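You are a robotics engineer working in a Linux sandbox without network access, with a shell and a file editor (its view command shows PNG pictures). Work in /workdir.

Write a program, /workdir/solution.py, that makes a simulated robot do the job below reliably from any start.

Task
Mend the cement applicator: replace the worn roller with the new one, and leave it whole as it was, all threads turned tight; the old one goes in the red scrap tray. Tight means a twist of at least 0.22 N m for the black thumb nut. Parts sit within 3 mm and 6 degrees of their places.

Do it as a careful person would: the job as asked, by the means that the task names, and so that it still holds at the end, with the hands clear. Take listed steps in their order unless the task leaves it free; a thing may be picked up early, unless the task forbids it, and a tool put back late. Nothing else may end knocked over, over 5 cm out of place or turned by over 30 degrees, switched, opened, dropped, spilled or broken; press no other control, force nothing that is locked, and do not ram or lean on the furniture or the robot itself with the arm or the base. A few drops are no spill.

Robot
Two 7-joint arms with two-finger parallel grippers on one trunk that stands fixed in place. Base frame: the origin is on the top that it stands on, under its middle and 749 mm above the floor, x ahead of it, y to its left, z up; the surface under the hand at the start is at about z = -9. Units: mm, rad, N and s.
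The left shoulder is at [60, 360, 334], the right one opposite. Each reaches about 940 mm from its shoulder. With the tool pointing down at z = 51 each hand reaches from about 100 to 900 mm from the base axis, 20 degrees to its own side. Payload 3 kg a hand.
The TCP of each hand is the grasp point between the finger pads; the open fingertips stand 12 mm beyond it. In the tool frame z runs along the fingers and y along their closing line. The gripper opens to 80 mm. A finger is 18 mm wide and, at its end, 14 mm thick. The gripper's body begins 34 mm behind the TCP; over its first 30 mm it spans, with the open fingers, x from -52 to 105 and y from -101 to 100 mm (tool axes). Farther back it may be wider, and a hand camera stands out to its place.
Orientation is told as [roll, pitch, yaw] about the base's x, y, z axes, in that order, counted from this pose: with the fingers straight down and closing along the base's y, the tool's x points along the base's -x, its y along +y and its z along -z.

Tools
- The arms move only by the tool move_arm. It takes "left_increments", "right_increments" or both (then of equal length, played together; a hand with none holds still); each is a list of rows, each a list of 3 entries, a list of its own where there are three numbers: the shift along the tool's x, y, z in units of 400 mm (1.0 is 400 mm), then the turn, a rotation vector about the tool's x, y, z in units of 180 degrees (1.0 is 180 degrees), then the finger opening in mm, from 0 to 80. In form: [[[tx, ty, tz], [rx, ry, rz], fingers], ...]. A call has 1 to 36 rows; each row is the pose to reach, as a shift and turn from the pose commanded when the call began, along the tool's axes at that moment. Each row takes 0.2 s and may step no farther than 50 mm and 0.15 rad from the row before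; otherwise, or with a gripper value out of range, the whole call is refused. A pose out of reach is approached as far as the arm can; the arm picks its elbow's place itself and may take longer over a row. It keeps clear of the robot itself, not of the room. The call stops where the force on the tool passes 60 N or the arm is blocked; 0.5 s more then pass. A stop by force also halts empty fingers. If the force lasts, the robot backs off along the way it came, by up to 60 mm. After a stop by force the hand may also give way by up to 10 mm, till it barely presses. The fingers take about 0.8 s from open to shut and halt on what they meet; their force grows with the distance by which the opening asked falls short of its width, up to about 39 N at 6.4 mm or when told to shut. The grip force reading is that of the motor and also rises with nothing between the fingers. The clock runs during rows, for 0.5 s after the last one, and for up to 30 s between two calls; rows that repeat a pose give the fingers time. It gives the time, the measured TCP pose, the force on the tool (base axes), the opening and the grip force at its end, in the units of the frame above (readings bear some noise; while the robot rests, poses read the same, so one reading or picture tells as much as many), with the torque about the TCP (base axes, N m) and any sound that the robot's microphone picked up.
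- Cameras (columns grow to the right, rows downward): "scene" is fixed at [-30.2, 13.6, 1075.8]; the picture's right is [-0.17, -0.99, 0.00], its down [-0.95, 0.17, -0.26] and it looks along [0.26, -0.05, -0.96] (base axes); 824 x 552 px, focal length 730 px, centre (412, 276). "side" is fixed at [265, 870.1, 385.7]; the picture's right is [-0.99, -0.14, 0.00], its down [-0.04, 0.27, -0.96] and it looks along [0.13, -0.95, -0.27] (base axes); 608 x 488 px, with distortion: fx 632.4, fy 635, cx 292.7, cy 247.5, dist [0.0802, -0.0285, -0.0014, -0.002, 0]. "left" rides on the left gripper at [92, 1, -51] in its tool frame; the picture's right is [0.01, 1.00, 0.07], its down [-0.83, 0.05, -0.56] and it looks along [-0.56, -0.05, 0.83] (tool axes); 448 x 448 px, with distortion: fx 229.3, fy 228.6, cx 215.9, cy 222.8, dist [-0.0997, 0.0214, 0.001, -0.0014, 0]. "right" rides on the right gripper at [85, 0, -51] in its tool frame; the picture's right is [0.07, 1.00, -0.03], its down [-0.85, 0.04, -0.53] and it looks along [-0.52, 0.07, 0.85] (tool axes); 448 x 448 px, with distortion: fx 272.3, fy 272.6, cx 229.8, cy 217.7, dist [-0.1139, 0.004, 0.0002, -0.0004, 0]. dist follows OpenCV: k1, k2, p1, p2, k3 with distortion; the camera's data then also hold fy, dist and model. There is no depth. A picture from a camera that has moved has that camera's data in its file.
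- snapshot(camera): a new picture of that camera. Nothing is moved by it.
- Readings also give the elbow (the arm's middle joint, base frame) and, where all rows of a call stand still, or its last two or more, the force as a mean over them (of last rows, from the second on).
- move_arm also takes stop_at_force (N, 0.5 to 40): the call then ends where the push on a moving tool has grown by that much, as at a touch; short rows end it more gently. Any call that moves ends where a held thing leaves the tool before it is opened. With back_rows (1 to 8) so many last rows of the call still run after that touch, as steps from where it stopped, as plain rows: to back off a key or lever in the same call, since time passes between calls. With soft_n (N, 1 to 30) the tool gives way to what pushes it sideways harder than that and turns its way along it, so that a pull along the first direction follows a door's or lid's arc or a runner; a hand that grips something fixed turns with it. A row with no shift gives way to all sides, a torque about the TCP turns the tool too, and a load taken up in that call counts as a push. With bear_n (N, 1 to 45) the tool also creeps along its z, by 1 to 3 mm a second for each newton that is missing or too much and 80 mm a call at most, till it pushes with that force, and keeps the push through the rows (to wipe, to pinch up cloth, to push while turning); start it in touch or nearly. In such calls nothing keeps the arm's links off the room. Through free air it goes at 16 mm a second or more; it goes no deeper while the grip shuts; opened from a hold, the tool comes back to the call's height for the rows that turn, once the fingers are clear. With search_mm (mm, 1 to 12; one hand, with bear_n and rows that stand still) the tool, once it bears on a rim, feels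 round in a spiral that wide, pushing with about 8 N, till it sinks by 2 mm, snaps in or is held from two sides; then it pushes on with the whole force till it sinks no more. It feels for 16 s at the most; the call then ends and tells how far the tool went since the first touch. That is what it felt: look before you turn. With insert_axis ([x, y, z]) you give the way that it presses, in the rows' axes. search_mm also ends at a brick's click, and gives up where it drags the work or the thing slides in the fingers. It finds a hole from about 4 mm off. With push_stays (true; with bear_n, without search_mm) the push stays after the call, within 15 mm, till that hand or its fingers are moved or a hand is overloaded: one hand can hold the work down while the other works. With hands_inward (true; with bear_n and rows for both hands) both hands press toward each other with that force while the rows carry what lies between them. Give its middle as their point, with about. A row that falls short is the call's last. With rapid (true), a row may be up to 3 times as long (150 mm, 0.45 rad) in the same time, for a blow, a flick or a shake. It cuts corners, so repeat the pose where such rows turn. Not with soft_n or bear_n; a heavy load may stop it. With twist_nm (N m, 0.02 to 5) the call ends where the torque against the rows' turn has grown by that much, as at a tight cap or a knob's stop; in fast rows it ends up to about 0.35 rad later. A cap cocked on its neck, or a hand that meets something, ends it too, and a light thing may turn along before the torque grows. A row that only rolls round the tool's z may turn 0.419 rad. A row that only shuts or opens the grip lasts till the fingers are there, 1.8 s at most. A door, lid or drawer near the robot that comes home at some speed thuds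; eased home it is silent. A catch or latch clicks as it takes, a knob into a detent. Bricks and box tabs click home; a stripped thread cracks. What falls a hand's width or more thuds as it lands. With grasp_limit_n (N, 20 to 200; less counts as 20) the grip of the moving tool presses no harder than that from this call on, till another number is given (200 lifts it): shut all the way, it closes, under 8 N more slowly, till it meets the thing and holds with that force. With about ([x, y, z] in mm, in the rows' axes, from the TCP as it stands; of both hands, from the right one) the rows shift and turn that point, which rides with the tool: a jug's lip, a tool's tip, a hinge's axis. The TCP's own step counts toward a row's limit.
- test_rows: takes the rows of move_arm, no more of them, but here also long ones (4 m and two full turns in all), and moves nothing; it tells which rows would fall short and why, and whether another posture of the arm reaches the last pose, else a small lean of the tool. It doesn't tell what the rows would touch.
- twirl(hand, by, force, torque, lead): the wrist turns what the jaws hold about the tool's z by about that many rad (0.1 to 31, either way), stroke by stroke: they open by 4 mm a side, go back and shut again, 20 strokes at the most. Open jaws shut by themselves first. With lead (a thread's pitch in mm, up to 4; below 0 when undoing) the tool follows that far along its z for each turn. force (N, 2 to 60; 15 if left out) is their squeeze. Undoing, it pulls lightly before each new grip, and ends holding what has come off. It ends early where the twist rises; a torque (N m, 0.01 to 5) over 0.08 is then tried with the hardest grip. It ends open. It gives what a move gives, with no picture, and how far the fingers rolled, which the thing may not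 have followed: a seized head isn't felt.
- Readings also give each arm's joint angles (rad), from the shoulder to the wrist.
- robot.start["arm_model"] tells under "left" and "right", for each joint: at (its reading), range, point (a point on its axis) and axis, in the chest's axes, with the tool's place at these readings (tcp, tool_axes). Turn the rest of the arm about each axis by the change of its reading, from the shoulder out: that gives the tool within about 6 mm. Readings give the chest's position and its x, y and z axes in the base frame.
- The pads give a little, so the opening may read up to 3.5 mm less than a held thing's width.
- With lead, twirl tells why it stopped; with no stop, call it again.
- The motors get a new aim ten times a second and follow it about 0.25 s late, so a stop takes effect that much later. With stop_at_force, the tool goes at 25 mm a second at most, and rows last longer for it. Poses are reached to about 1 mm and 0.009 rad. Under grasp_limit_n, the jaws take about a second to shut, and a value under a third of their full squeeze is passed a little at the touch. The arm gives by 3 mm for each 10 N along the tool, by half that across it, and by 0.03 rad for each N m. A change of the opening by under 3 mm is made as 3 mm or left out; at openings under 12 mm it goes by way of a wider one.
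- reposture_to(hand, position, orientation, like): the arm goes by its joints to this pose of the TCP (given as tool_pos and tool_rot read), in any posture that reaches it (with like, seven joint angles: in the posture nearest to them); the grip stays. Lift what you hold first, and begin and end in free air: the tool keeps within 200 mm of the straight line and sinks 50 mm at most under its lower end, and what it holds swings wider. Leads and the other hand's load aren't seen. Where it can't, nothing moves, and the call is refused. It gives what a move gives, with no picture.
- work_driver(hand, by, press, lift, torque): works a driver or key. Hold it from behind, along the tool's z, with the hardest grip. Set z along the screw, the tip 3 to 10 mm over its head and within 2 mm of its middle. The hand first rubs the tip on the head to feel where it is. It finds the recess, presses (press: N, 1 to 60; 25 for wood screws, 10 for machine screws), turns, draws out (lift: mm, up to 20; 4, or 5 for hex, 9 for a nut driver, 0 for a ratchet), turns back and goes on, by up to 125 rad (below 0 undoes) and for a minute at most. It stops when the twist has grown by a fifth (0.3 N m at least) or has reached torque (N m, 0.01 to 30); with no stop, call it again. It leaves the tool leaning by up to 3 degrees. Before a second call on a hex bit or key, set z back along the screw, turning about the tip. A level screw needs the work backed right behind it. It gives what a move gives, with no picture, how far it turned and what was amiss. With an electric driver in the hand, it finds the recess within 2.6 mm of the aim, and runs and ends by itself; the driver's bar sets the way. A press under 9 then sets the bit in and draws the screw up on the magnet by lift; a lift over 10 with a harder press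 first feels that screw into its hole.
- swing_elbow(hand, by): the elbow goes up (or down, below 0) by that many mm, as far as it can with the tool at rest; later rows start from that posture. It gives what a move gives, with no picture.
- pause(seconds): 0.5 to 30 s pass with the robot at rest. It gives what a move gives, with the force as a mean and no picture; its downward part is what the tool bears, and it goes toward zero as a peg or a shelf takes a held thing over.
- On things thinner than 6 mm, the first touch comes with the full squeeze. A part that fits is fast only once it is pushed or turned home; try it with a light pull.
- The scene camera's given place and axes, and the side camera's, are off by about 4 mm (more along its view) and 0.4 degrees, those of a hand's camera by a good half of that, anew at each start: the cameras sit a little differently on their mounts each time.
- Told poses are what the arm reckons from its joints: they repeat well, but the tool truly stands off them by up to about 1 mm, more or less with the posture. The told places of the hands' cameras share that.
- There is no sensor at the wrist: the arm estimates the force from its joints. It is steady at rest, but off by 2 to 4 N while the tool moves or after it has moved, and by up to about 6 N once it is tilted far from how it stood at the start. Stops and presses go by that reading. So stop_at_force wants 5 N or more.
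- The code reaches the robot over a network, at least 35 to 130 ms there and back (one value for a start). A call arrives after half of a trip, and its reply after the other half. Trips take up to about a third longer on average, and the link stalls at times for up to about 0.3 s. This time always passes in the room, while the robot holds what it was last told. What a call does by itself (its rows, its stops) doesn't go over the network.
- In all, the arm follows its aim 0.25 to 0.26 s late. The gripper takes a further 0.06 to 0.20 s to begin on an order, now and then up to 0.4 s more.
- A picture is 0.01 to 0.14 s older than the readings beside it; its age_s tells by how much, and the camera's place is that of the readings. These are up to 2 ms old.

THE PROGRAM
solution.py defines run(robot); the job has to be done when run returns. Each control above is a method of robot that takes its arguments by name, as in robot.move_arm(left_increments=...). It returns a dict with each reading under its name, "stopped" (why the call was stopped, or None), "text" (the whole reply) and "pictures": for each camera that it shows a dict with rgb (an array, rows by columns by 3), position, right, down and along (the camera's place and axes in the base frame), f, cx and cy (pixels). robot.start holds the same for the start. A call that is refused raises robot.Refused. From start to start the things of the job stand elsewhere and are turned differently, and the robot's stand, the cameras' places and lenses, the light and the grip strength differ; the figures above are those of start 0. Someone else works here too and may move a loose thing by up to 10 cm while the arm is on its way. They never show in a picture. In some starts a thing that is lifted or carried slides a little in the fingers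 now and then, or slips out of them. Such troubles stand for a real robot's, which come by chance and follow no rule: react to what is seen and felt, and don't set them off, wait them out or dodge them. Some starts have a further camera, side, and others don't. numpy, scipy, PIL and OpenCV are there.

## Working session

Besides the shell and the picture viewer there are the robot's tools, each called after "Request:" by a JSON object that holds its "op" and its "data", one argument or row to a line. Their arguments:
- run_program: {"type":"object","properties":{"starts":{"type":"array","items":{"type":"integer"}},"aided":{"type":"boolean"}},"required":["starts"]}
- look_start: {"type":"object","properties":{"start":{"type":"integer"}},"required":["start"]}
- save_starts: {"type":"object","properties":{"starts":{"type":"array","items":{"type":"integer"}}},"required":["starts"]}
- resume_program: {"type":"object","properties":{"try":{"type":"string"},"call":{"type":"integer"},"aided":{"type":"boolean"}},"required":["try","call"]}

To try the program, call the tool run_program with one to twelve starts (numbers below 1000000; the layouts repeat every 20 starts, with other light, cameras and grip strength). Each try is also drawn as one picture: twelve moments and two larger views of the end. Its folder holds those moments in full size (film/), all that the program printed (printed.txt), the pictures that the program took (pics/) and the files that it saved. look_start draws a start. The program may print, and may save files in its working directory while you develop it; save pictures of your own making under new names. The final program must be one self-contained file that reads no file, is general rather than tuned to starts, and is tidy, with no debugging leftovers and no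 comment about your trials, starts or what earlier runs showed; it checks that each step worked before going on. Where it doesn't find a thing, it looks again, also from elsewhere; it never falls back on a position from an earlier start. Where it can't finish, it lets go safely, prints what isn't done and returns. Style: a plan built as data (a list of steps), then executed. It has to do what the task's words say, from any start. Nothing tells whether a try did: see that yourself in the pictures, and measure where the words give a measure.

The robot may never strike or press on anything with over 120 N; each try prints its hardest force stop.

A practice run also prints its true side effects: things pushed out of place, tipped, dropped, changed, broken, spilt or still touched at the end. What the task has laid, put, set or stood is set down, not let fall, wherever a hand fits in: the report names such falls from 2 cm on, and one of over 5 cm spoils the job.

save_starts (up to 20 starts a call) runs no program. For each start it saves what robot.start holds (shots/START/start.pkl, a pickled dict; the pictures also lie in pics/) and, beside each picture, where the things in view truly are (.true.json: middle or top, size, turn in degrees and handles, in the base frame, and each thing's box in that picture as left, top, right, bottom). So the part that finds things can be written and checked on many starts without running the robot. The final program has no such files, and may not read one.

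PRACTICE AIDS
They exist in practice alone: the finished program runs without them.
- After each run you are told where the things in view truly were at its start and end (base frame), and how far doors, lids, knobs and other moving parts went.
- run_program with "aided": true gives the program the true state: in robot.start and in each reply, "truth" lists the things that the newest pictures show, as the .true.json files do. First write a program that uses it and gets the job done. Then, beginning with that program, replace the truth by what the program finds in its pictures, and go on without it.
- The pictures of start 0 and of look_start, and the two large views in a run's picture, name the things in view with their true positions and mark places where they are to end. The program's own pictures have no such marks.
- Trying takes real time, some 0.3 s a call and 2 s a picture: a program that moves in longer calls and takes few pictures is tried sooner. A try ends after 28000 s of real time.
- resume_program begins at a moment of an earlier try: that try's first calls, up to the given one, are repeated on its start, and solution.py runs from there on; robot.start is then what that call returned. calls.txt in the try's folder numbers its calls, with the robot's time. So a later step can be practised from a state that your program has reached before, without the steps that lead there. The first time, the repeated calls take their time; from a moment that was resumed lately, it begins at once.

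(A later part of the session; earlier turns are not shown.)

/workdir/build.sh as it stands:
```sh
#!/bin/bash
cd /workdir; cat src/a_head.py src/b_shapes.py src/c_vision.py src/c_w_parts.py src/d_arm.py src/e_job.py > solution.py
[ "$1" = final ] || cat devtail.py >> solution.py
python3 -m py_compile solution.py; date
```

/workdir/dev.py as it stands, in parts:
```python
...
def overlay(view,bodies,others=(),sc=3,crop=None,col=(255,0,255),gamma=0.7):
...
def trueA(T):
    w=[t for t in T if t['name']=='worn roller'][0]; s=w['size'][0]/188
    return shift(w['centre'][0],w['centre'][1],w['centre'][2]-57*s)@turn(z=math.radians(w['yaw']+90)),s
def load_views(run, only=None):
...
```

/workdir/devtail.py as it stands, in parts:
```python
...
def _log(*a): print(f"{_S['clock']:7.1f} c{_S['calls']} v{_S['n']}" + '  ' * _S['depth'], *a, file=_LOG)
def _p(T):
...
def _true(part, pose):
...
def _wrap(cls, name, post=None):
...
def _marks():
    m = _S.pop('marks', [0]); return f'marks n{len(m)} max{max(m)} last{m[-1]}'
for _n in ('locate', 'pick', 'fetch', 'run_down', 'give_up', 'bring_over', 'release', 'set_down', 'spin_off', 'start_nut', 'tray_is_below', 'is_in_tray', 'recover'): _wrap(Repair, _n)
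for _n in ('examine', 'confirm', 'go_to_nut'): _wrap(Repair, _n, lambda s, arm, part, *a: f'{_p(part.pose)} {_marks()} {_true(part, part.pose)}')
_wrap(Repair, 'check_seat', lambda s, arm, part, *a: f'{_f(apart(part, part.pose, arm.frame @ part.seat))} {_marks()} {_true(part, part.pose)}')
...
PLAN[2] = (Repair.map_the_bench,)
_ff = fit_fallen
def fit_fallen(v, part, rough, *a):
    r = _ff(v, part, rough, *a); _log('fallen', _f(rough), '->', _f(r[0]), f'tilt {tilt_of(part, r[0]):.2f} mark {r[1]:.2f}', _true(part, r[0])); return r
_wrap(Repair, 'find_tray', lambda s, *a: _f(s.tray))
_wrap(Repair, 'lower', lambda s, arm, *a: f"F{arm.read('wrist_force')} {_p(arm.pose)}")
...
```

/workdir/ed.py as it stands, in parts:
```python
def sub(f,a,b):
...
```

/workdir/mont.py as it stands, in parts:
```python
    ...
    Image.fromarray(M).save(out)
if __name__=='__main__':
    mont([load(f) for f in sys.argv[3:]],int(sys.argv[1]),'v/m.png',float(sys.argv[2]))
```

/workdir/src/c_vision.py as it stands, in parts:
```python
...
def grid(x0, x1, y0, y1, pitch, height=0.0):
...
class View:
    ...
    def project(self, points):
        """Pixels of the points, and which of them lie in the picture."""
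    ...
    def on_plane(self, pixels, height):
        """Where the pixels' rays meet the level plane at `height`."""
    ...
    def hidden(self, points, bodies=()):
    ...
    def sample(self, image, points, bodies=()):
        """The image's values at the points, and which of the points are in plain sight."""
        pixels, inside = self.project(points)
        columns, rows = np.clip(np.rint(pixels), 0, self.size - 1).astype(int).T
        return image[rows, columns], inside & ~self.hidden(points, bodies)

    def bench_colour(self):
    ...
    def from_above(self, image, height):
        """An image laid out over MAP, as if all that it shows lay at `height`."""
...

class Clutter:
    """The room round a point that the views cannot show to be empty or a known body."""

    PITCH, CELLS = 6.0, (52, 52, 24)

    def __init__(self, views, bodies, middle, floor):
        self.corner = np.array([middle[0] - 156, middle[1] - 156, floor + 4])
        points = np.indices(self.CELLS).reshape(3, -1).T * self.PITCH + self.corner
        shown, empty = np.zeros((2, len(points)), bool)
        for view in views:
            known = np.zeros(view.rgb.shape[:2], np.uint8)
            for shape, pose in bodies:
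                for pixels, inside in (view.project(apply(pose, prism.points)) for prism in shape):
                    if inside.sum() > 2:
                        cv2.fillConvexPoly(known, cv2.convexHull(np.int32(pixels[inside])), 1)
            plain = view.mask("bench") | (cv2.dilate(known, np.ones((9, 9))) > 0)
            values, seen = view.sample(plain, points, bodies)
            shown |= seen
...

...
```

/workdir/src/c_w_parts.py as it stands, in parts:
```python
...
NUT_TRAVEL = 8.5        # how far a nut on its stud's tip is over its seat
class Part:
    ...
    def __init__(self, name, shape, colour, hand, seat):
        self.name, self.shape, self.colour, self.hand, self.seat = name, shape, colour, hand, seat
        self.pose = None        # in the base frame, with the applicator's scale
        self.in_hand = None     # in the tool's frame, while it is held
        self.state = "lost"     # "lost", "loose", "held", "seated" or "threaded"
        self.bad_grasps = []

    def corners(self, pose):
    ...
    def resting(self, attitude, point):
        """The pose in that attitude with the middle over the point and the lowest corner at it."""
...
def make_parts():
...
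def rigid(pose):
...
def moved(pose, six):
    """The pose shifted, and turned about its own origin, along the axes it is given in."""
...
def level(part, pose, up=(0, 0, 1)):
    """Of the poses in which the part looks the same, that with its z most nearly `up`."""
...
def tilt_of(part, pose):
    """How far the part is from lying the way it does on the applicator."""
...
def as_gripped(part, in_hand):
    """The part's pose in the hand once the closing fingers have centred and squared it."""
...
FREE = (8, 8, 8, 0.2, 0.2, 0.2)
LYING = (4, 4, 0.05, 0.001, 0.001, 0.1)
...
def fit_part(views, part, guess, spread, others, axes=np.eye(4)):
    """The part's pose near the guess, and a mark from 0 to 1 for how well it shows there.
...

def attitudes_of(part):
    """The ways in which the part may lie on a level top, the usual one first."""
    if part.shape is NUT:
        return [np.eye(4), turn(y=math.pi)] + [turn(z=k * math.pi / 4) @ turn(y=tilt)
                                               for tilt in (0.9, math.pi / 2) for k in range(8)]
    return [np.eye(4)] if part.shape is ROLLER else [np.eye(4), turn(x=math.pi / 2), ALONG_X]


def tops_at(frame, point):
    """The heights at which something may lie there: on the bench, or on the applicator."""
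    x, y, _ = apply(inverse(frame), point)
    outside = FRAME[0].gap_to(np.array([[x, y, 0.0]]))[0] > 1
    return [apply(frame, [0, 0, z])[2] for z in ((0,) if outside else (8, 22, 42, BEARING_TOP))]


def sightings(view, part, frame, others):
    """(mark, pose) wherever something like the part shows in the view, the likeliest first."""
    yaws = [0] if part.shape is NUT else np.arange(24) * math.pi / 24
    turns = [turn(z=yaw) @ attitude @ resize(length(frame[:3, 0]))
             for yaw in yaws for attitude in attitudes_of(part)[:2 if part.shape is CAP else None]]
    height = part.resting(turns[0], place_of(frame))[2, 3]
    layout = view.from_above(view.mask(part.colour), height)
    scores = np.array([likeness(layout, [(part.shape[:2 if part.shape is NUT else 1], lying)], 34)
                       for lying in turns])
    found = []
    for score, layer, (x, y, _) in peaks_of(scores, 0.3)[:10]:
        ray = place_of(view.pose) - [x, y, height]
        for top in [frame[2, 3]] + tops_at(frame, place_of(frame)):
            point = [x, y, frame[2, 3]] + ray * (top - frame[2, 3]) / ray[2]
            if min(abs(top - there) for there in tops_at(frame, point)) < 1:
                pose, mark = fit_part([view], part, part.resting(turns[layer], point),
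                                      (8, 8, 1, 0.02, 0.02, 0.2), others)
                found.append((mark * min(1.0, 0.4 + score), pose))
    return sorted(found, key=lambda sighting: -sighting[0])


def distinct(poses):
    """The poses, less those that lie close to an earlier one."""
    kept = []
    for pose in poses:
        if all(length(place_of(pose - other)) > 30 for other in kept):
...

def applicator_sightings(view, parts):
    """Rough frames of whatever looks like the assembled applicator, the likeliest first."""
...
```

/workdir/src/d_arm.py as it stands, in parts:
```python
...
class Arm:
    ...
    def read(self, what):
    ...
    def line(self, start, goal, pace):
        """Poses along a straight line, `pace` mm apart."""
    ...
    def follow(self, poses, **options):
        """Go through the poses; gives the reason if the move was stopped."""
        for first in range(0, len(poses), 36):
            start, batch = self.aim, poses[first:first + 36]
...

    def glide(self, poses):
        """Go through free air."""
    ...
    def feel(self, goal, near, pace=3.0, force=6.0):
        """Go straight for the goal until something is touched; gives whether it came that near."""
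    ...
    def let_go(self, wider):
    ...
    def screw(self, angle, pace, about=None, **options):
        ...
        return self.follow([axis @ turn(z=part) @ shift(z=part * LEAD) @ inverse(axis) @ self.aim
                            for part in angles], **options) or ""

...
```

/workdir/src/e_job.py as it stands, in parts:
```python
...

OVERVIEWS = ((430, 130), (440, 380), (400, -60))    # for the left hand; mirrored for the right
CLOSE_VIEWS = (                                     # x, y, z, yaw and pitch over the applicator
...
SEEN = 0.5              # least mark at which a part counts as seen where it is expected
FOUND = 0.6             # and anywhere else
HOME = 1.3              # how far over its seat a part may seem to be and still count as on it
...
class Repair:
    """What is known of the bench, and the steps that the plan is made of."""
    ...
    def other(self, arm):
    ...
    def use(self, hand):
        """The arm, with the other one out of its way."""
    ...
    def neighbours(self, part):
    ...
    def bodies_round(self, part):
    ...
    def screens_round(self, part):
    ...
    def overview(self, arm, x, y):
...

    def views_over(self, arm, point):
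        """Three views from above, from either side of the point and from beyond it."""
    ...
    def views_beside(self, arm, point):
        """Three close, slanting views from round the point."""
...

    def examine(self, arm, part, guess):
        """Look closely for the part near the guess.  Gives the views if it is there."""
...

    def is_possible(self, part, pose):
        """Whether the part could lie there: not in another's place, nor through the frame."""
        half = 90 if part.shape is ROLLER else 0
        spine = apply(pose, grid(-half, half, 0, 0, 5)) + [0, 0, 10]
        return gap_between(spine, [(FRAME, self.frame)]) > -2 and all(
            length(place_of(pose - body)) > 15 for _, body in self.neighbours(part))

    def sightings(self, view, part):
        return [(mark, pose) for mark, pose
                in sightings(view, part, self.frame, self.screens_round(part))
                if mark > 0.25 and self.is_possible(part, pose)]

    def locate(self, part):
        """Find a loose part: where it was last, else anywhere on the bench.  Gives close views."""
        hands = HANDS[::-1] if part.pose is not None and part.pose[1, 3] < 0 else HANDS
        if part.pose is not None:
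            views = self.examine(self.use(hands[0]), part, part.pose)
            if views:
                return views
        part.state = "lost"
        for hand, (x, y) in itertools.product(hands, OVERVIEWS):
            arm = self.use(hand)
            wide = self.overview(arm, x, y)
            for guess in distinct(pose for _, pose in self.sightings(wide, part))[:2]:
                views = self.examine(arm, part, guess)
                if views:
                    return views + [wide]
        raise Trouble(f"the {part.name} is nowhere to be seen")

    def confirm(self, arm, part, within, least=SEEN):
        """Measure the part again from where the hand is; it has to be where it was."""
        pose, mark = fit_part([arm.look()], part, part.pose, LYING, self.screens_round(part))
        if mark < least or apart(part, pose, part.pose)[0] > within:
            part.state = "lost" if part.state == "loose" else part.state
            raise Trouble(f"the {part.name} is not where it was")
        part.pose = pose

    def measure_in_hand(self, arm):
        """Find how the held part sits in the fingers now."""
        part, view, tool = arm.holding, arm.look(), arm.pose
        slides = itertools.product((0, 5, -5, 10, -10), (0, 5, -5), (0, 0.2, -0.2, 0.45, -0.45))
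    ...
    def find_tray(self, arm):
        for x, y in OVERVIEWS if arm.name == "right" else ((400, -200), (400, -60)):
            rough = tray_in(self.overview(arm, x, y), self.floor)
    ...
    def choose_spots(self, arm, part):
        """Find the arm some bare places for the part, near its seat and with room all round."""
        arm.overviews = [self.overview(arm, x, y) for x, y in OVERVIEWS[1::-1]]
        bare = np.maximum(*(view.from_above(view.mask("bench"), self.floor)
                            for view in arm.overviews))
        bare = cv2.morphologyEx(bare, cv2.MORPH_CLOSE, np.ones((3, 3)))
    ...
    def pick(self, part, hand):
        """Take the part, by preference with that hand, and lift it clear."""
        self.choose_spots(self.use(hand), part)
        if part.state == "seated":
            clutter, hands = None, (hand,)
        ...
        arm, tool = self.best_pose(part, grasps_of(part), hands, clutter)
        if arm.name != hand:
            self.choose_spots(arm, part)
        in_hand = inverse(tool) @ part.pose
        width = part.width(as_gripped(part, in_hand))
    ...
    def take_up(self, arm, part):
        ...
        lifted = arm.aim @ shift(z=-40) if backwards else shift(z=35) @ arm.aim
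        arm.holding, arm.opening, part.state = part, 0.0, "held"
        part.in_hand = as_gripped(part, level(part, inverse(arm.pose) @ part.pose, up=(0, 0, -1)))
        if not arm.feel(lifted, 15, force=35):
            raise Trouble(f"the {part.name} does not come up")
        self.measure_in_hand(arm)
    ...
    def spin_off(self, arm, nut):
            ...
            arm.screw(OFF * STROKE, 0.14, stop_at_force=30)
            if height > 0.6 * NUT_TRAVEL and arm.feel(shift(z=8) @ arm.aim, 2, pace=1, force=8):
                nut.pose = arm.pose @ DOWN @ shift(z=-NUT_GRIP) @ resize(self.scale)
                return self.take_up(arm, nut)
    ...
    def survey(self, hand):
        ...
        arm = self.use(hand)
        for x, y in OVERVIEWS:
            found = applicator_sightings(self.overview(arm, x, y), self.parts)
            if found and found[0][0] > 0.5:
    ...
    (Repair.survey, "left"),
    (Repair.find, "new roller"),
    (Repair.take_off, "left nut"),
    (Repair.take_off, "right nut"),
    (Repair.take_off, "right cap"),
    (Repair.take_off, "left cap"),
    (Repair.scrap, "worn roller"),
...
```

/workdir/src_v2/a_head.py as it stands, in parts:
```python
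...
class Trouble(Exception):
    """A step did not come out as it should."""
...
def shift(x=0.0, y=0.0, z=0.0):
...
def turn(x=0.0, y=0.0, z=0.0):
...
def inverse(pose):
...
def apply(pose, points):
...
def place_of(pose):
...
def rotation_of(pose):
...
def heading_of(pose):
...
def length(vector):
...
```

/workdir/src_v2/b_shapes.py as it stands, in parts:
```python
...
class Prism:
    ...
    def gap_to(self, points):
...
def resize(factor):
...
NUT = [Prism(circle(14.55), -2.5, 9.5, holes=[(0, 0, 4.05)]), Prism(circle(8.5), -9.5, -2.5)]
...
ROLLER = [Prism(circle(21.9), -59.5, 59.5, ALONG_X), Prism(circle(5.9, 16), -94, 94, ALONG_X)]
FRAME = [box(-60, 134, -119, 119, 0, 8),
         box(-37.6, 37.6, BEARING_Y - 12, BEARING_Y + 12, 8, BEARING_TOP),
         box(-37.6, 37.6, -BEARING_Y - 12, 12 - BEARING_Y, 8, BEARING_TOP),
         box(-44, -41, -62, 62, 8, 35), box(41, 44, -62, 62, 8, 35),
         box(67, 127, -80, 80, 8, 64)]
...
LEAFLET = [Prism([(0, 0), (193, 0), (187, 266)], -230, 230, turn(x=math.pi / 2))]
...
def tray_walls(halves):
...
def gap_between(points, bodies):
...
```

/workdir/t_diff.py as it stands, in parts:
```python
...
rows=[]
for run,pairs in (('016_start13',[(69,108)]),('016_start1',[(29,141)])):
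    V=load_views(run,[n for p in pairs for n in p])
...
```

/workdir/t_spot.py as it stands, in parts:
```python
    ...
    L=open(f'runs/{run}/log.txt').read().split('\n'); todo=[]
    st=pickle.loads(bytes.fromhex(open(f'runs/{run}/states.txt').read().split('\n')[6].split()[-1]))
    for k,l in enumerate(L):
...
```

View /workdir/v/m.png

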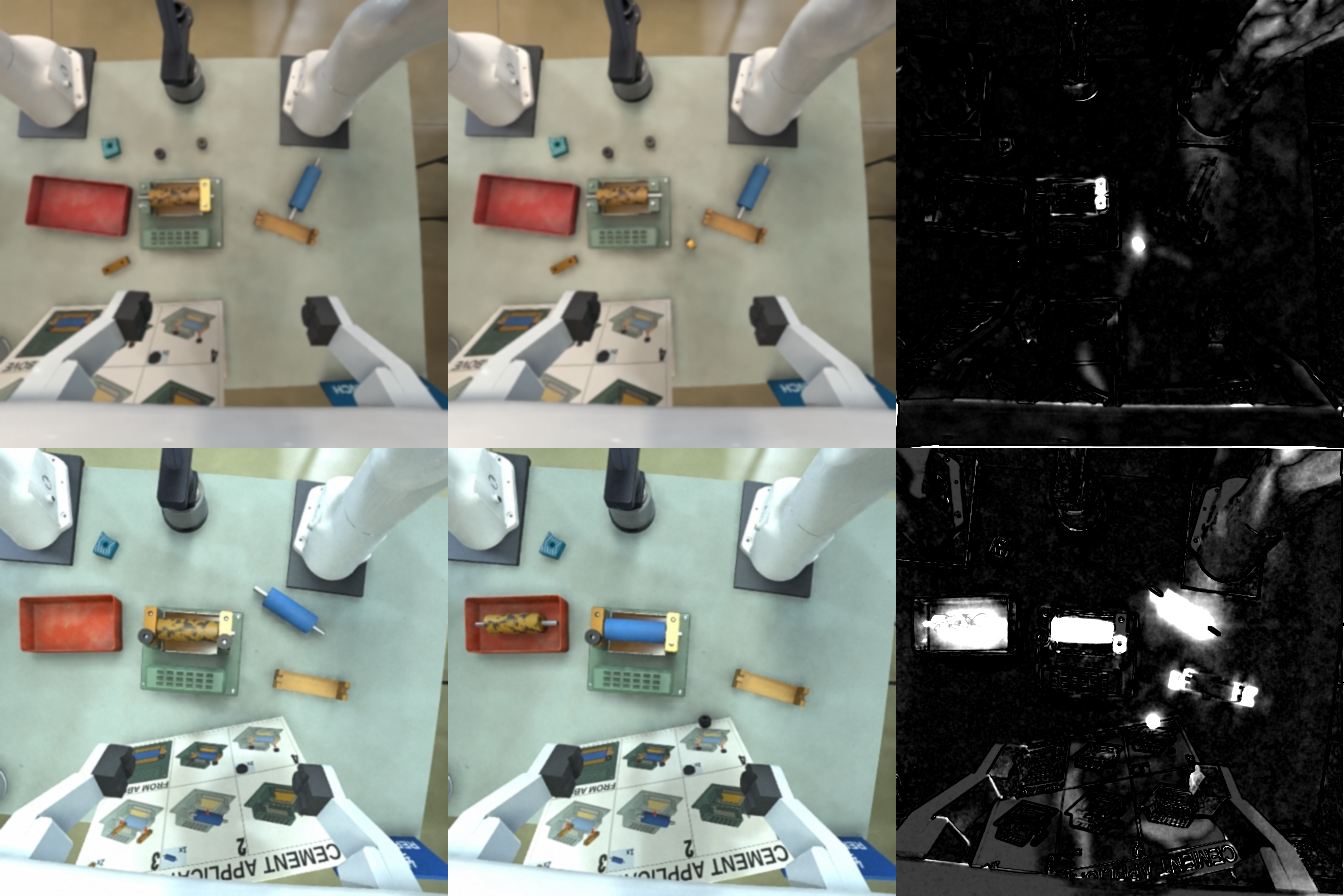

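```bash
cd /workdir && cat >> ed.py <<'E'
def cut(f,a,b,new):
    f='/workdir/'+f; s=open(f).read(); i=s.index(a); j=s.index(b,i+1) if b else len(s); open(f,'w').write(s[:i]+new+s[j:])
E
cat > e1.py <<'E'
from ed import sub,cut
V='src/c_vision.py'; P='src/c_w_parts.py'; A='src/d_arm.py'; J='src/e_job.py'; D='devtail.py'
sub(V,'''        pixels, inside = self.project(points)
        columns, rows = np.clip(np.rint(pixels), 0, self.size - 1).astype(int).T
        return image[rows, columns], inside & ~self.hidden(points, bodies)
''','''        values, inside = self.values_at(image, points)
        return values, inside & ~self.hidden(points, bodies)

    def values_at(self, image, points):
        pixels, inside = self.project(points)
        columns, rows = np.clip(np.rint(pixels), 0, self.size - 1).astype(int).T
        return image[rows, columns], inside

    def silhouette(self, bodies, margin):
        """The pixels that the bodies cover, with a margin of so many more."""
        image = np.zeros(self.rgb.shape[:2], np.uint8)
        for shape, pose in bodies:
            for pixels, inside in (self.project(apply(pose, prism.points)) for prism in shape):
                if inside.sum() > 2:
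                    cv2.fillConvexPoly(image, cv2.convexHull(np.int32(pixels[inside])), 1)
        return cv2.dilate(image, np.ones((2 * margin + 1, 2 * margin + 1))) > 0

    def changed_since(self, earlier):
        """The pixels that differ from a view taken earlier from much the same place."""
        pixels = np.indices(self.rgb.shape[:2])[::-1].reshape(2, -1).T
        then = earlier.project(self.on_plane(pixels, 20))[0].reshape(*self.rgb.shape[:2], 2)
        old = np.log(cv2.remap(earlier.rgb, then.astype(np.float32), None, cv2.INTER_LINEAR,
                               borderMode=cv2.BORDER_REPLICATE) + 12)
        new = np.log(self.rgb + 12)
        new -= np.median(new - old, axis=(0, 1))
        near = np.ones((3, 3))
        changed = np.maximum(new - cv2.dilate(old, near), cv2.erode(old, near) - new).max(axis=2)
        return cv2.dilate(cv2.medianBlur(changed, 3), near) > 0.17
''')
cut(V,'            known = np.zeros(view.rgb','            values, seen = view.sample(plain','''            plain = view.mask("bench") | view.silhouette(bodies, 4)
''')
sub(V,'''class Clutter:''','''def block(corner, cells, pitch):
    return np.indices(cells).reshape(3, -1).T * pitch + corner


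def agreement(clues, points, bodies):
    """From 0 to 1, how well the (view, mask) clues agree that each point is filled."""
    hits = np.array([np.logical_and(*view.values_at(mask, points)) for view, mask in clues])
    some = hits.any(axis=0)
    seen = np.array([view.sample(mask, points[some], bodies)[1] for view, mask in clues])
    ayes, noes = np.sum(seen & hits[:, some], axis=0), np.sum(seen & ~hits[:, some], axis=0)
    filled = np.zeros(len(points), np.float32)
    filled[some] = ayes / (ayes + 4 * noes + 1)
    return filled


class Clutter:''')
sub(V,'points = np.indices(self.CELLS).reshape(3, -1).T * self.PITCH + self.corner','points = block(self.corner, self.CELLS, self.PITCH)')
cut(P,'def attitudes_of(','def applicator_sightings','''def attitudes_of(part):
    """A choice of the ways in which the part may lie, lean or stand."""
    if part.shape is NUT:
        return [np.eye(4), turn(y=math.pi)] + [turn(z=k * math.pi / 4) @ turn(y=tilt)
                                               for tilt in (0.9, 1.57, 2.2) for k in range(8)]
    pitches, rolls = (((0, 0.2, 0.45), (0,)) if part.shape is ROLLER else
                      ((0, 0.35, 0.7, 1.1, 1.57), (0, 0.8, 1.57, -0.8)))
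    return [turn(z=k * math.pi / 12) @ turn(y=pitch) @ turn(x=roll) for pitch in pitches
            for roll in rolls for k in range(12 if pitch in (0, 1.57) else 24)]


def likely_places(clues, part, floor, others):
    """The points over the bench where the clues show something, the likeliest first."""
    cells, pitch = (131, 209, 19), 6.0
    points = block([-20, -624, floor + 4], cells, pitch)
    filled = ndimage.gaussian_filter(agreement(clues, points, others).reshape(cells),
                                     4.0 if part.shape is ROLLER else 1.5, mode="constant")
    peaks = np.flatnonzero((filled == ndimage.maximum_filter(filled, (9, 9, 19))) & (filled > 0.06))
    return list(points[peaks[np.argsort(-filled.ravel()[peaks])]])


def rough_poses(clues, part, point, frame, others):
    """The poses near the point in which the part best fills what the clues show."""
    size, coloured = resize(length(frame[:3, 0])), part.shape[:1 if part.shape is ROLLER else 2]
    reach, cells = length(coloured[0].corners[0]), 64
    pitch = (1.6 * reach + 25) / (cells / 2)
    points = block(point - pitch * cells / 2, [cells] * 3, pitch)
    filled = agreement(clues, points, others) * (points[:, 2] > frame[2, 3])
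    filled = filled.reshape([cells] * 3)
    gaps = np.min([prism.gap_to(points - point) for prism in coloured], axis=0)
    inside, shell = (np.random.default_rng(0).permutation(points[chosen] - point)[:120]
                     for chosen in (gaps < -1, np.abs(gaps - 2 * pitch) < pitch))
    thick = ndimage.gaussian_filter(filled, 1.5).ravel()
    thick *= np.linalg.norm(points - point, axis=1) < 0.6 * reach + 20
    middles = points[np.argsort(-thick)[:1500:3]]
    found = []
    for attitude in attitudes_of(part):
        def share(probes):
            there = (middles[:, None] + apply(attitude @ size, probes) - points[0]) / pitch
            return filled[tuple(np.clip(np.rint(there).astype(int), 0, cells - 1).T)].mean(axis=0)

        scores = share(inside) - share(shell)
        found.append((scores.max(), shift(*middles[scores.argmax()]) @ attitude @ size))
    return [pose for _, pose in sorted(found, key=lambda entry: -entry[0])[:26]]


def come_to_rest(part, pose, floor):
    """The pose made to lie or stand quite square on the bench, if it nearly does; else None."""
    upright = rigid(level(part, pose))[:3, :3]
    axis = upright[:, np.abs(upright[2]).argmax()]
    squared = moved(pose, [0, 0, 0, *np.cross(axis, [0, 0, np.sign(axis[2])])])
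    rested = part.resting(squared, (*pose[:2, 3], floor))
    return rested if abs(axis[2]) > 0.98 and abs(rested[2, 3] - pose[2, 3]) < 4 else None


''')
cut(J,'    def views_over(','    def views_over(' ,'') if False else None
cut(J,'    def examine(','    def confirm(','''    def is_possible(self, part, pose):
        """Whether the part could lie there: not in another's place, the frame or the bench."""
        half = 90 if part.shape is ROLLER else 0
        spine = apply(pose, grid(-half, half, 0, 0, 5)) + [0, 0, 10]
        return (gap_between(spine, [(FRAME, self.frame)]) > -2
                and part.corners(pose)[:, 2].min() > self.floor - 5
                and all(length(place_of(pose - body)) > 12 for _, body in self.neighbours(part)))

    def clue(self, view, part, earlier=None):
        """The view with the pixels that may show the part, going by colour and by change."""
        alike = [(other.shape, other.pose) for other in self.parts.values()
                 if other is not part and other.colour == part.colour and other.state != "lost"]
        mask = view.mask(part.colour)
        if earlier:
            mask = mask & (view.changed_since(earlier) & ~view.silhouette(alike, 2)
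                           | view.silhouette([(part.shape, part.pose)], 2))
        return view, cv2.morphologyEx(np.uint8(mask), cv2.MORPH_CLOSE, np.ones((7, 7))) > 0

    def examine(self, arm, part, point, clues):
        """Look closely for the part near the point, any way up.  Gives the views if it is there."""
        over, others = self.views_over(arm, point), self.screens_round(part)
        views = over if part.shape is ROLLER else over[1:2] + self.views_beside(arm, point)
        clues = clues + [self.clue(view, part) for view in views]
        fits = [fit_part(views, part, rough, FREE, others)
                for rough in rough_poses(clues, part, point, self.frame, others)]
        fits = [fit_part(views, part, pose, FREE, others)
                for pose, _ in sorted(fits, key=lambda fit: -fit[1])[:10]]
        for rested in [come_to_rest(part, pose, self.floor) for pose, _ in fits]:
            if rested is not None:
                pose, mark = fit_part(views, part, rested, LYING, others)
                fits.append((pose, mark + 0.05))
        for pose, mark in sorted(fits, key=lambda fit: -fit[1]):
            if mark > FOUND and self.is_possible(part, pose):
                part.pose, part.state = level(part, pose), "loose"
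                return over
        return None

    def search(self, part):
        """Look all over the bench, first where it has changed.  Gives views of the part."""
        arms = sorted(self.arms.values(), key=lambda arm: arm.name != part.last_hand)
        for by_change, arm in itertools.product((True, False), arms):
            if by_change and not arm.overviews:
                continue
            wide = [self.overview(self.use(arm.name), x, y) for x, y in OVERVIEWS]
            clues = [self.clue(view, part, arm.overviews[k] if by_change else None)
                     for k, view in enumerate(wide)]
            for point in likely_places(clues, part, self.floor, self.bodies_round(part))[:3]:
                views = self.examine(arm, part, point, clues)
                if views:
                    return views + wide
        raise Trouble(f"the {part.name} is nowhere to be seen")

    def locate(self, part):
        """Find a loose part: where it was last, else anywhere on the bench.  Gives views of it."""
        if part.state == "loose":
            arm = self.use("left" if part.pose[1, 3] > 0 else "right")
            views = self.views_over(arm, place_of(part.pose))
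            pose, mark = fit_part(views, part, part.pose, LYING, self.screens_round(part))
            if mark > (FOUND if part.shape is ROLLER else 0.72):
                part.pose = pose
                return views
        part.state = "lost"
        return self.search(part)

''')
sub(J,'OVERVIEWS = ((430, 130), (440, 380), (400, -60)) ','OVERVIEWS = ((440, 380), (430, 130), (400, -60)) ')
sub(J,'for x, y in OVERVIEWS[1::-1]]','for x, y in OVERVIEWS]')
sub(J,'''        bare = np.maximum(*(view.from_above(view.mask("bench"), self.floor)
                            for view in arm.overviews))''','''        bare = np.maximum(*(view.from_above(view.mask("bench"), self.floor)
                            for view in arm.overviews[:2]))''')
sub(J,'for x, y in OVERVIEWS if arm.name == "right" else ((400, -200), (400, -60)):','for x, y in OVERVIEWS[1::-1] if arm.name == "right" else ((400, -200), (400, -60)):')
sub(J,'''        for x, y in OVERVIEWS:
            found = applicator''','''        for x, y in OVERVIEWS[1:] + OVERVIEWS[:1]:
            found = applicator''')
sub(J,'''        self.choose_spots(self.use(hand), part)
        if part.state == "seated":''','''        if part.state == "seated":''')
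sub(J,'''        if arm.name != hand:
            self.choose_spots(arm, part)
''','''        self.choose_spots(arm, part)
''')
sub(J,'''        arm.overviews = [self.overview(arm, x, y) for x, y in OVERVIEWS]
''','''        arm.overviews = [self.overview(arm, x, y) for x, y in OVERVIEWS]
        part.last_hand = arm.name
''')
sub(P,'''        self.pose = None        # in the base frame, with the applicator's scale
''','''        self.pose = None        # where it last lay, in the base frame, with the applicator's scale
''')
sub(P,'''        self.bad_grasps = []
''','''        self.last_hand = hand   # the hand that last set out for it
        self.bad_grasps = []
''')
cut(A,'        for first in range(0, len(poses), 36):','    def glide(','''        while poses:
            batch, poses = poses[:36], poses[36:]
            self.reply = self.robot.move_arm(**self.rows(batch), **options)
            stopped, lag = self.reply["stopped"] or "", inverse(batch[-1]) @ self.pose
            short = length(place_of(lag)) > 4 or length(rotation_of(lag)) > 0.05
            self.aim = self.pose if short or stopped else batch[-1]
            if self.holding and ("left the tool" in stopped or self.width < 8):
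                part, self.holding = self.holding, None
                part.state = "lost"
                raise Trouble(f"the {part.name} slipped out of the fingers")
            if stopped:
                return stopped
            if short and poses:
                poses = self.line(self.aim, poses[0], 25) + poses[1:]
        return ""

''')
sub(A,'''for part in angles], **options) or ""''','''for part in angles], **options)''')
# pulling the nut off
sub(J,'''            if height > 0.6 * NUT_TRAVEL and arm.feel(shift(z=8) @ arm.aim, 2, pace=1, force=8):
''','''            before = arm.pose[2, 3]
            if height > 0.6 * NUT_TRAVEL:
                arm.feel(shift(z=8) @ arm.aim, 2, pace=1, force=11)
            if arm.pose[2, 3] - before > 2.5:
''')
sub(J,'''        arm.holding, arm.opening, part.state = part, 0.0, "held"
        part.in_hand = as_gripped(part, level(part, inverse(arm.pose) @ part.pose, up=(0, 0, -1)))
        if not arm.feel(lifted, 15, force=35):
''','''        start, arm.holding, arm.opening, part.state = arm.aim, part, 0.0, "held"
        part.in_hand = as_gripped(part, level(part, inverse(arm.pose) @ part.pose, up=(0, 0, -1)))
        if not arm.feel(lifted, 25, force=35):
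            arm.feel(start, 1, pace=1.5)
            arm.let_go(13)
            part.state = "threaded" if part.shape is NUT else "lost"
''')
cut(D,'_ff = fit_fallen',"_wrap(Repair, 'find_tray'",'''_lp = likely_places
def likely_places(*a):
    r = _lp(*a); _log('places', np.array(r[:4]).round().tolist()); return r
''')
sub(D,"f'{_p(part.pose)} {_marks()} {_true(part, part.pose)}')","f'{_p(part.pose)} t{57.3*tilt_of(part, part.pose if part.pose is not None else np.eye(4)):.0f} {_marks()} {_true(part, part.pose)}')")
sub(D,"('locate', 'pick',","('search', 'pick',")
E
python3 e1.py && ./build.sh && cat > t_srch.py <<'E'
from dev import *
import types
def repair_at(run, v, step=6):
    st=pickle.loads(bytes.fromhex(open(f'runs/{run}/states.txt').read().split('\n')[step].split()[-1]))
    R=Repair.__new__(Repair); R.frame=v.d['frame']; R.parts=make_parts(); R.tray=st['tray']
    R.furniture=dict(leaflet=(LEAFLET,st['foot']),tray=(tray_walls(st['tray'][1]),st['tray'][0]))
    for n,(s,p,h) in v.d['parts'].items(): R.parts[n].state,R.parts[n].pose,R.parts[n].in_hand=s,p,h
    return R
def true_of(v,name,pt):
    key=name if 'roller' in name else name.split()[1]
    c=[t for t in v.d['truth'] or [] if key in t['name'] and 'centre' in t]
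    t=min(c,key=lambda t:length(np.array(t['centre'])-pt)) if c else None
    return t and (t['centre'],t['yaw'],t['tilt'])
def test(run,name,old,new,over,beside,oldpose=None):
    V=load_views(run,old+new+over+beside); R=repair_at(run,V[over[0]]); part=R.parts[name]; part.state='lost'
    if old: part.pose=V[old[0]].d['parts'][name][1]
    t=time.time()
    clues=[R.clue(V[n],part,V[old[k]] if old else None) for k,n in enumerate(new)]
    pl=likely_places(clues,part,R.floor,R.bodies_round(part)); print(run,name,np.array(pl[:4]).round().tolist(),round(time.time()-t,1))
    R.views_over=lambda *a:[V[n] for n in over]; R.views_beside=lambda *a:[V[n] for n in beside]
    r=R.examine(None,part,pl[0],clues)
    print('   ',bool(r),place_of(part.pose),round(heading_of(part.pose)*57.3),round(tilt_of(part,part.pose)*57.3),true_of(V[over[1]],name,pl[0]),round(time.time()-t,1))
if __name__=='__main__':
    test('016_start13','left cap',[68,69],[107,108],[73,74,75],[73,75])
    test('016_start1','left nut',[28,29],[140,141],[37,38,39],[40,41,42])
    test('016_start9','worn roller',[82,83],[103,104],[89,90,91],[])
    for s in (1,2,8,9,11,13,17,18): test(f'016_start{s}','new roller',[],[28,29],[25,26,27],[])
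E
python3 t_srch.py
```

```text
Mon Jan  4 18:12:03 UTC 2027
016_start13 left cap [[418.0, 168.0, 51.0], [322.0, 66.0, 69.0]] 0.3
    True [421.32 167.65  28.55] 99 90 ([422.0, 168.0, 29.0], -138.0, 90) 4.5
016_start1 left nut [[484.0, 228.0, 13.0], [154.0, 342.0, 19.0], [316.0, 84.0, 19.0], [268.0, 66.0, 31.0]] 0.2
    True [486.62 227.     3.99] -129 53 ([481.0, 225.0, 8.0], 125.0, 127) 7.7
016_start9 worn roller [[256.0, 42.0, 50.0]] 0.2
    False [259.65  41.78  55.58] 84 0 ([260.0, 41.0, 56.0], -96.0, 34) 4.8
016_start1 new roller [[226.0, 270.0, 31.0], [736.0, 498.0, 73.0], [736.0, 582.0, 73.0], [130.0, -150.0, 31.0]] 0.2
    True [220.87 269.56  13.16] -116 0 ([220.0, 269.0, 14.0], -116.0, 0) 4.2
016_start2 new roller [[736.0, 408.0, 70.0], [376.0, 192.0, 34.0], [730.0, 582.0, 70.0], [574.0, -234.0, 64.0]] 0.2Traceback (most recent call last):
  File "/workdir/t_srch.py", line 27, in <module>
    for s in (1,2,8,9,11,13,17,18): test(f'016_start{s}','new roller',[],[28,29],[25,26,27],[])
                                    ~~~~^^^^^^^^^^^^^^^^^^^^^^^^^^^^^^^^^^^^^^^^^^^^^^^^^^^^^^^
  File "/workdir/t_srch.py", line 22, in test
    print('   ',bool(r),place_of(part.pose),round(heading_of(part.pose)*57.3),round(tilt_of(part,part.pose)*57.3),true_of(V[over[1]],name,pl[0]),round(time.time()-t,1))
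                        ~~~~~~~~^^^^^^^^^^^
  File "/workdir/src/a_head.py", line 51, in place_of
    return pose[:3, 3].copy()
           ~~~~^^^^^^^
TypeError: 'NoneType' object is not subscriptable
```

```bash
cd /workdir && cat > e1.py <<'E'
from ed import sub,cut
V='src/c_vision.py'; P='src/c_w_parts.py'; A='src/d_arm.py'; J='src/e_job.py'; D='devtail.py'
cut(P,'def likely_places(','def rough_poses','''def likely_places(clues, part, frame, others):
    """The points over the bench where the clues show something, the likeliest first."""
    cells = 121, 209, 19
    points = block([-20, -624, frame[2, 3] + 4], cells, 6.0)
    filled = ndimage.gaussian_filter(agreement(clues, points, others).reshape(cells),
                                     3.0 if part.shape is ROLLER else 1.5, mode="constant")
    peaks = np.flatnonzero((filled == ndimage.maximum_filter(filled, (11, 11, 37))) & (filled > 0.05))
    return sorted(points[peaks], key=lambda point: length(point - place_of(frame)) / 300
                  - math.log(filled[tuple(np.rint((point - points[0]) / 6).astype(int))]))


''')
sub(P,'''def come_to_rest(''','''def overlap(clues, part, pose):
    """From 0 to 1, how well the part's outline matches the patches of the clues."""
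    body, shares = [(part.coloured, pose)], []
    for view, mask in clues:
        outline = view.silhouette(body, 0)
        patch = mask & view.silhouette(body, 10)
        shares.append(np.sum(outline & patch) / max(np.sum(outline | patch), 1))
    return np.mean(shares)


def come_to_rest(''')
sub(P,'''    size, coloured = resize(length(frame[:3, 0])), part.shape[:1 if part.shape is ROLLER else 2]
    reach, cells = length(coloured[0].corners[0]), 64
''','''    size, reach, cells = resize(length(frame[:3, 0])), length(part.shape[0].corners[0]), 64
''')
sub(P,'for prism in coloured]','for prism in part.coloured]')
sub(P,'''        self.pose = None   ''','''        self.coloured = shape[:1] if shape is ROLLER else shape
        self.pose = None   ''')
sub(J,'likely_places(clues, part, self.floor,','likely_places(clues, part, self.frame,')
sub(J,'''        clues = clues + [self.clue(view, part) for view in views]
''','''        close = [self.clue(view, part) for view in views]
''')
sub(J,'rough_poses(clues, part','rough_poses(clues + close, part')
sub(J,'''        for pose, mark in sorted(fits, key=lambda fit: -fit[1]):
            if mark > FOUND and self.is_possible(part, pose):
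                part.pose, part.state = level(part, pose), "loose"
''','''        for pose, mark in sorted(fits, key=lambda fit: -fit[1] - overlap(close, part, fit[0])):
            if mark > least and self.is_possible(part, pose):
                part.pose, part.state = level(part, pose), "loose"
''')
sub(J,'def examine(self, arm, part, point, clues):','def examine(self, arm, part, point, clues, least):')
sub(J,'self.examine(arm, part, point, clues)','self.examine(arm, part, point, clues, SEEN if by_change else FOUND)')
sub(J,'FOUND = 0.6  ','FOUND = 0.7  ')
sub(J,'(FOUND if part.shape is ROLLER else 0.72)','(SEEN if part.shape is ROLLER else FOUND)')
E
python3 e1.py && sed -i 's/part,R.floor,R.bod/part,R.frame,R.bod/; s/pl\[0\],clues)/pl[0],clues,0.5)/' t_srch.py && python3 t_srch.py
```

```text
016_start13 left cap [[418.0, 168.0, 51.0], [322.0, 66.0, 69.0]] 0.3
    True [421.32 167.65  28.55] 99 90 ([422.0, 168.0, 29.0], -138.0, 90) 4.8
016_start1 left nut [[484.0, 228.0, 13.0], [316.0, 84.0, 19.0], [268.0, 66.0, 31.0], [322.0, 24.0, 37.0]] 0.2
    True [486.62 227.     3.99] -129 53 ([481.0, 225.0, 8.0], 125.0, 127) 8.1
016_start9 worn roller [[256.0, 42.0, 50.0]] 0.3
    False [259.65  41.78  55.58] 84 0 ([260.0, 41.0, 56.0], -96.0, 34) 4.8
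016_start1 new roller [[226.0, 270.0, 31.0], [124.0, -156.0, 19.0], [580.0, -12.0, 43.0], [556.0, 120.0, 73.0]] 0.1
    True [220.87 269.56  13.16] -116 0 ([220.0, 269.0, 14.0], -116.0, 0) 4.1
016_start2 new roller [[382.0, 192.0, 28.0], [574.0, -234.0, 58.0], [694.0, 414.0, 94.0], [688.0, 540.0, 94.0]] 0.2
    True [378.45 189.65  15.73] -151 0 ([379.0, 190.0, 16.0], -151.0, 0) 4.8
016_start8 new roller [[382.0, 294.0, 30.0], [472.0, -222.0, 60.0], [520.0, -90.0, 78.0]] 0.1
    True [380.62 295.66  20.29] -16 2 ([381.0, 295.0, 21.0], -16.0, 12) 4.3
016_start9 new roller [[406.0, 264.0, 38.0], [520.0, -18.0, 50.0], [550.0, 126.0, 80.0]] 0.1
    True [406.81 263.92  25.84] 111 0 ([408.0, 263.0, 26.0], -69.0, 7) 3.7
016_start11 new roller [[346.0, 336.0, 32.0], [544.0, -150.0, 68.0], [568.0, -12.0, 80.0]] 0.1
    True [338.95 328.65  24.38] 50 0 ([339.0, 329.0, 25.0], -130.0, 11) 3.9
016_start13 new roller [[286.0, 324.0, 33.0], [622.0, -66.0, 81.0], [694.0, 576.0, 99.0]] 0.1
    True [277.91 322.83  13.82] -24 0 ([278.0, 323.0, 14.0], -25.0, 0) 4.1
016_start17 new roller [[424.0, 210.0, 31.0], [502.0, -204.0, 61.0], [538.0, -72.0, 79.0]] 0.2
    True [421.49 210.04  22.54] -22 2 ([422.0, 210.0, 23.0], -21.0, 3) 4.4
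016_start18 new roller [[274.0, 258.0, 32.0], [556.0, -12.0, 56.0], [532.0, 132.0, 80.0]] 0.2
    True [272.67 257.76  24.1 ] 38 0 ([273.0, 258.0, 25.0], -142.0, 11) 3.8
```

```bash
cd /workdir && cat > t_tmp.py <<'E'
from t_srch import *
import dev
V=load_views('016_start1',[38,40,41,42]); vs=list(V.values()); R=repair_at('016_start1',vs[0]); part=R.parts['left nut']; part.state='lost'; oth=R.screens_round(part)
ims=[]
for g in (shift(481.4,225,8.3)@turn(z=0.3)@turn(y=2.22)@resize(R.scale), shift(486.6,227,4)@turn(z=0.3)@turn(y=-0.92)@resize(R.scale)):
    p,m=fit_part(vs,part,g,FREE,oth); cl=[R.clue(v,part) for v in vs]; print(place_of(p),tilt_of(part,p),m,overlap(cl,part,p),[round(fit_part([v],part,p,[1e-3]*6,oth)[1],2) for v in vs])
    ims.append(np.hstack([overlay(v,[(NUT,p)],oth,sc=4,crop=(place_of(p),35),gamma=0.5) for v in vs]))
V=load_views('016_start9',[89,90,91,85]); vs=list(V.values()); R=repair_at('016_start9',vs[1]); part=R.parts['worn roller']; oth=R.screens_round(part)
p,m=fit_part(vs[1:],part,R.frame@part.seat,FREE,oth); print(place_of(p),m,R.is_possible(part,p),[round(fit_part([v],part,p,[1e-3]*6,oth)[1],2) for v in vs])
ims.append(np.hstack([overlay(v,[(ROLLER,p)],oth,sc=1,crop=(place_of(p),140),gamma=0.7) for v in vs]))
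cv2.imwrite('v/m.png',np.vstack(ims)[...,::-1])
E
python3 t_tmp.py
```

```text
[481.35 224.97   8.33] 2.2222579231935127 0.8024691358024691 0.54233576965501 [np.float64(0.78), np.float64(0.82), np.float64(0.8), np.float64(0.82)]
[486.63 226.99   4.01] 0.9218892998508248 0.7248157248157249 0.503660671234408 [np.float64(0.74), np.float64(0.77), np.float64(0.71), np.float64(0.69)]
[259.57  41.13  55.49] 0.780559646539028 True [np.float64(0.33), np.float64(0.81), np.float64(0.71), np.float64(0.81)]
```

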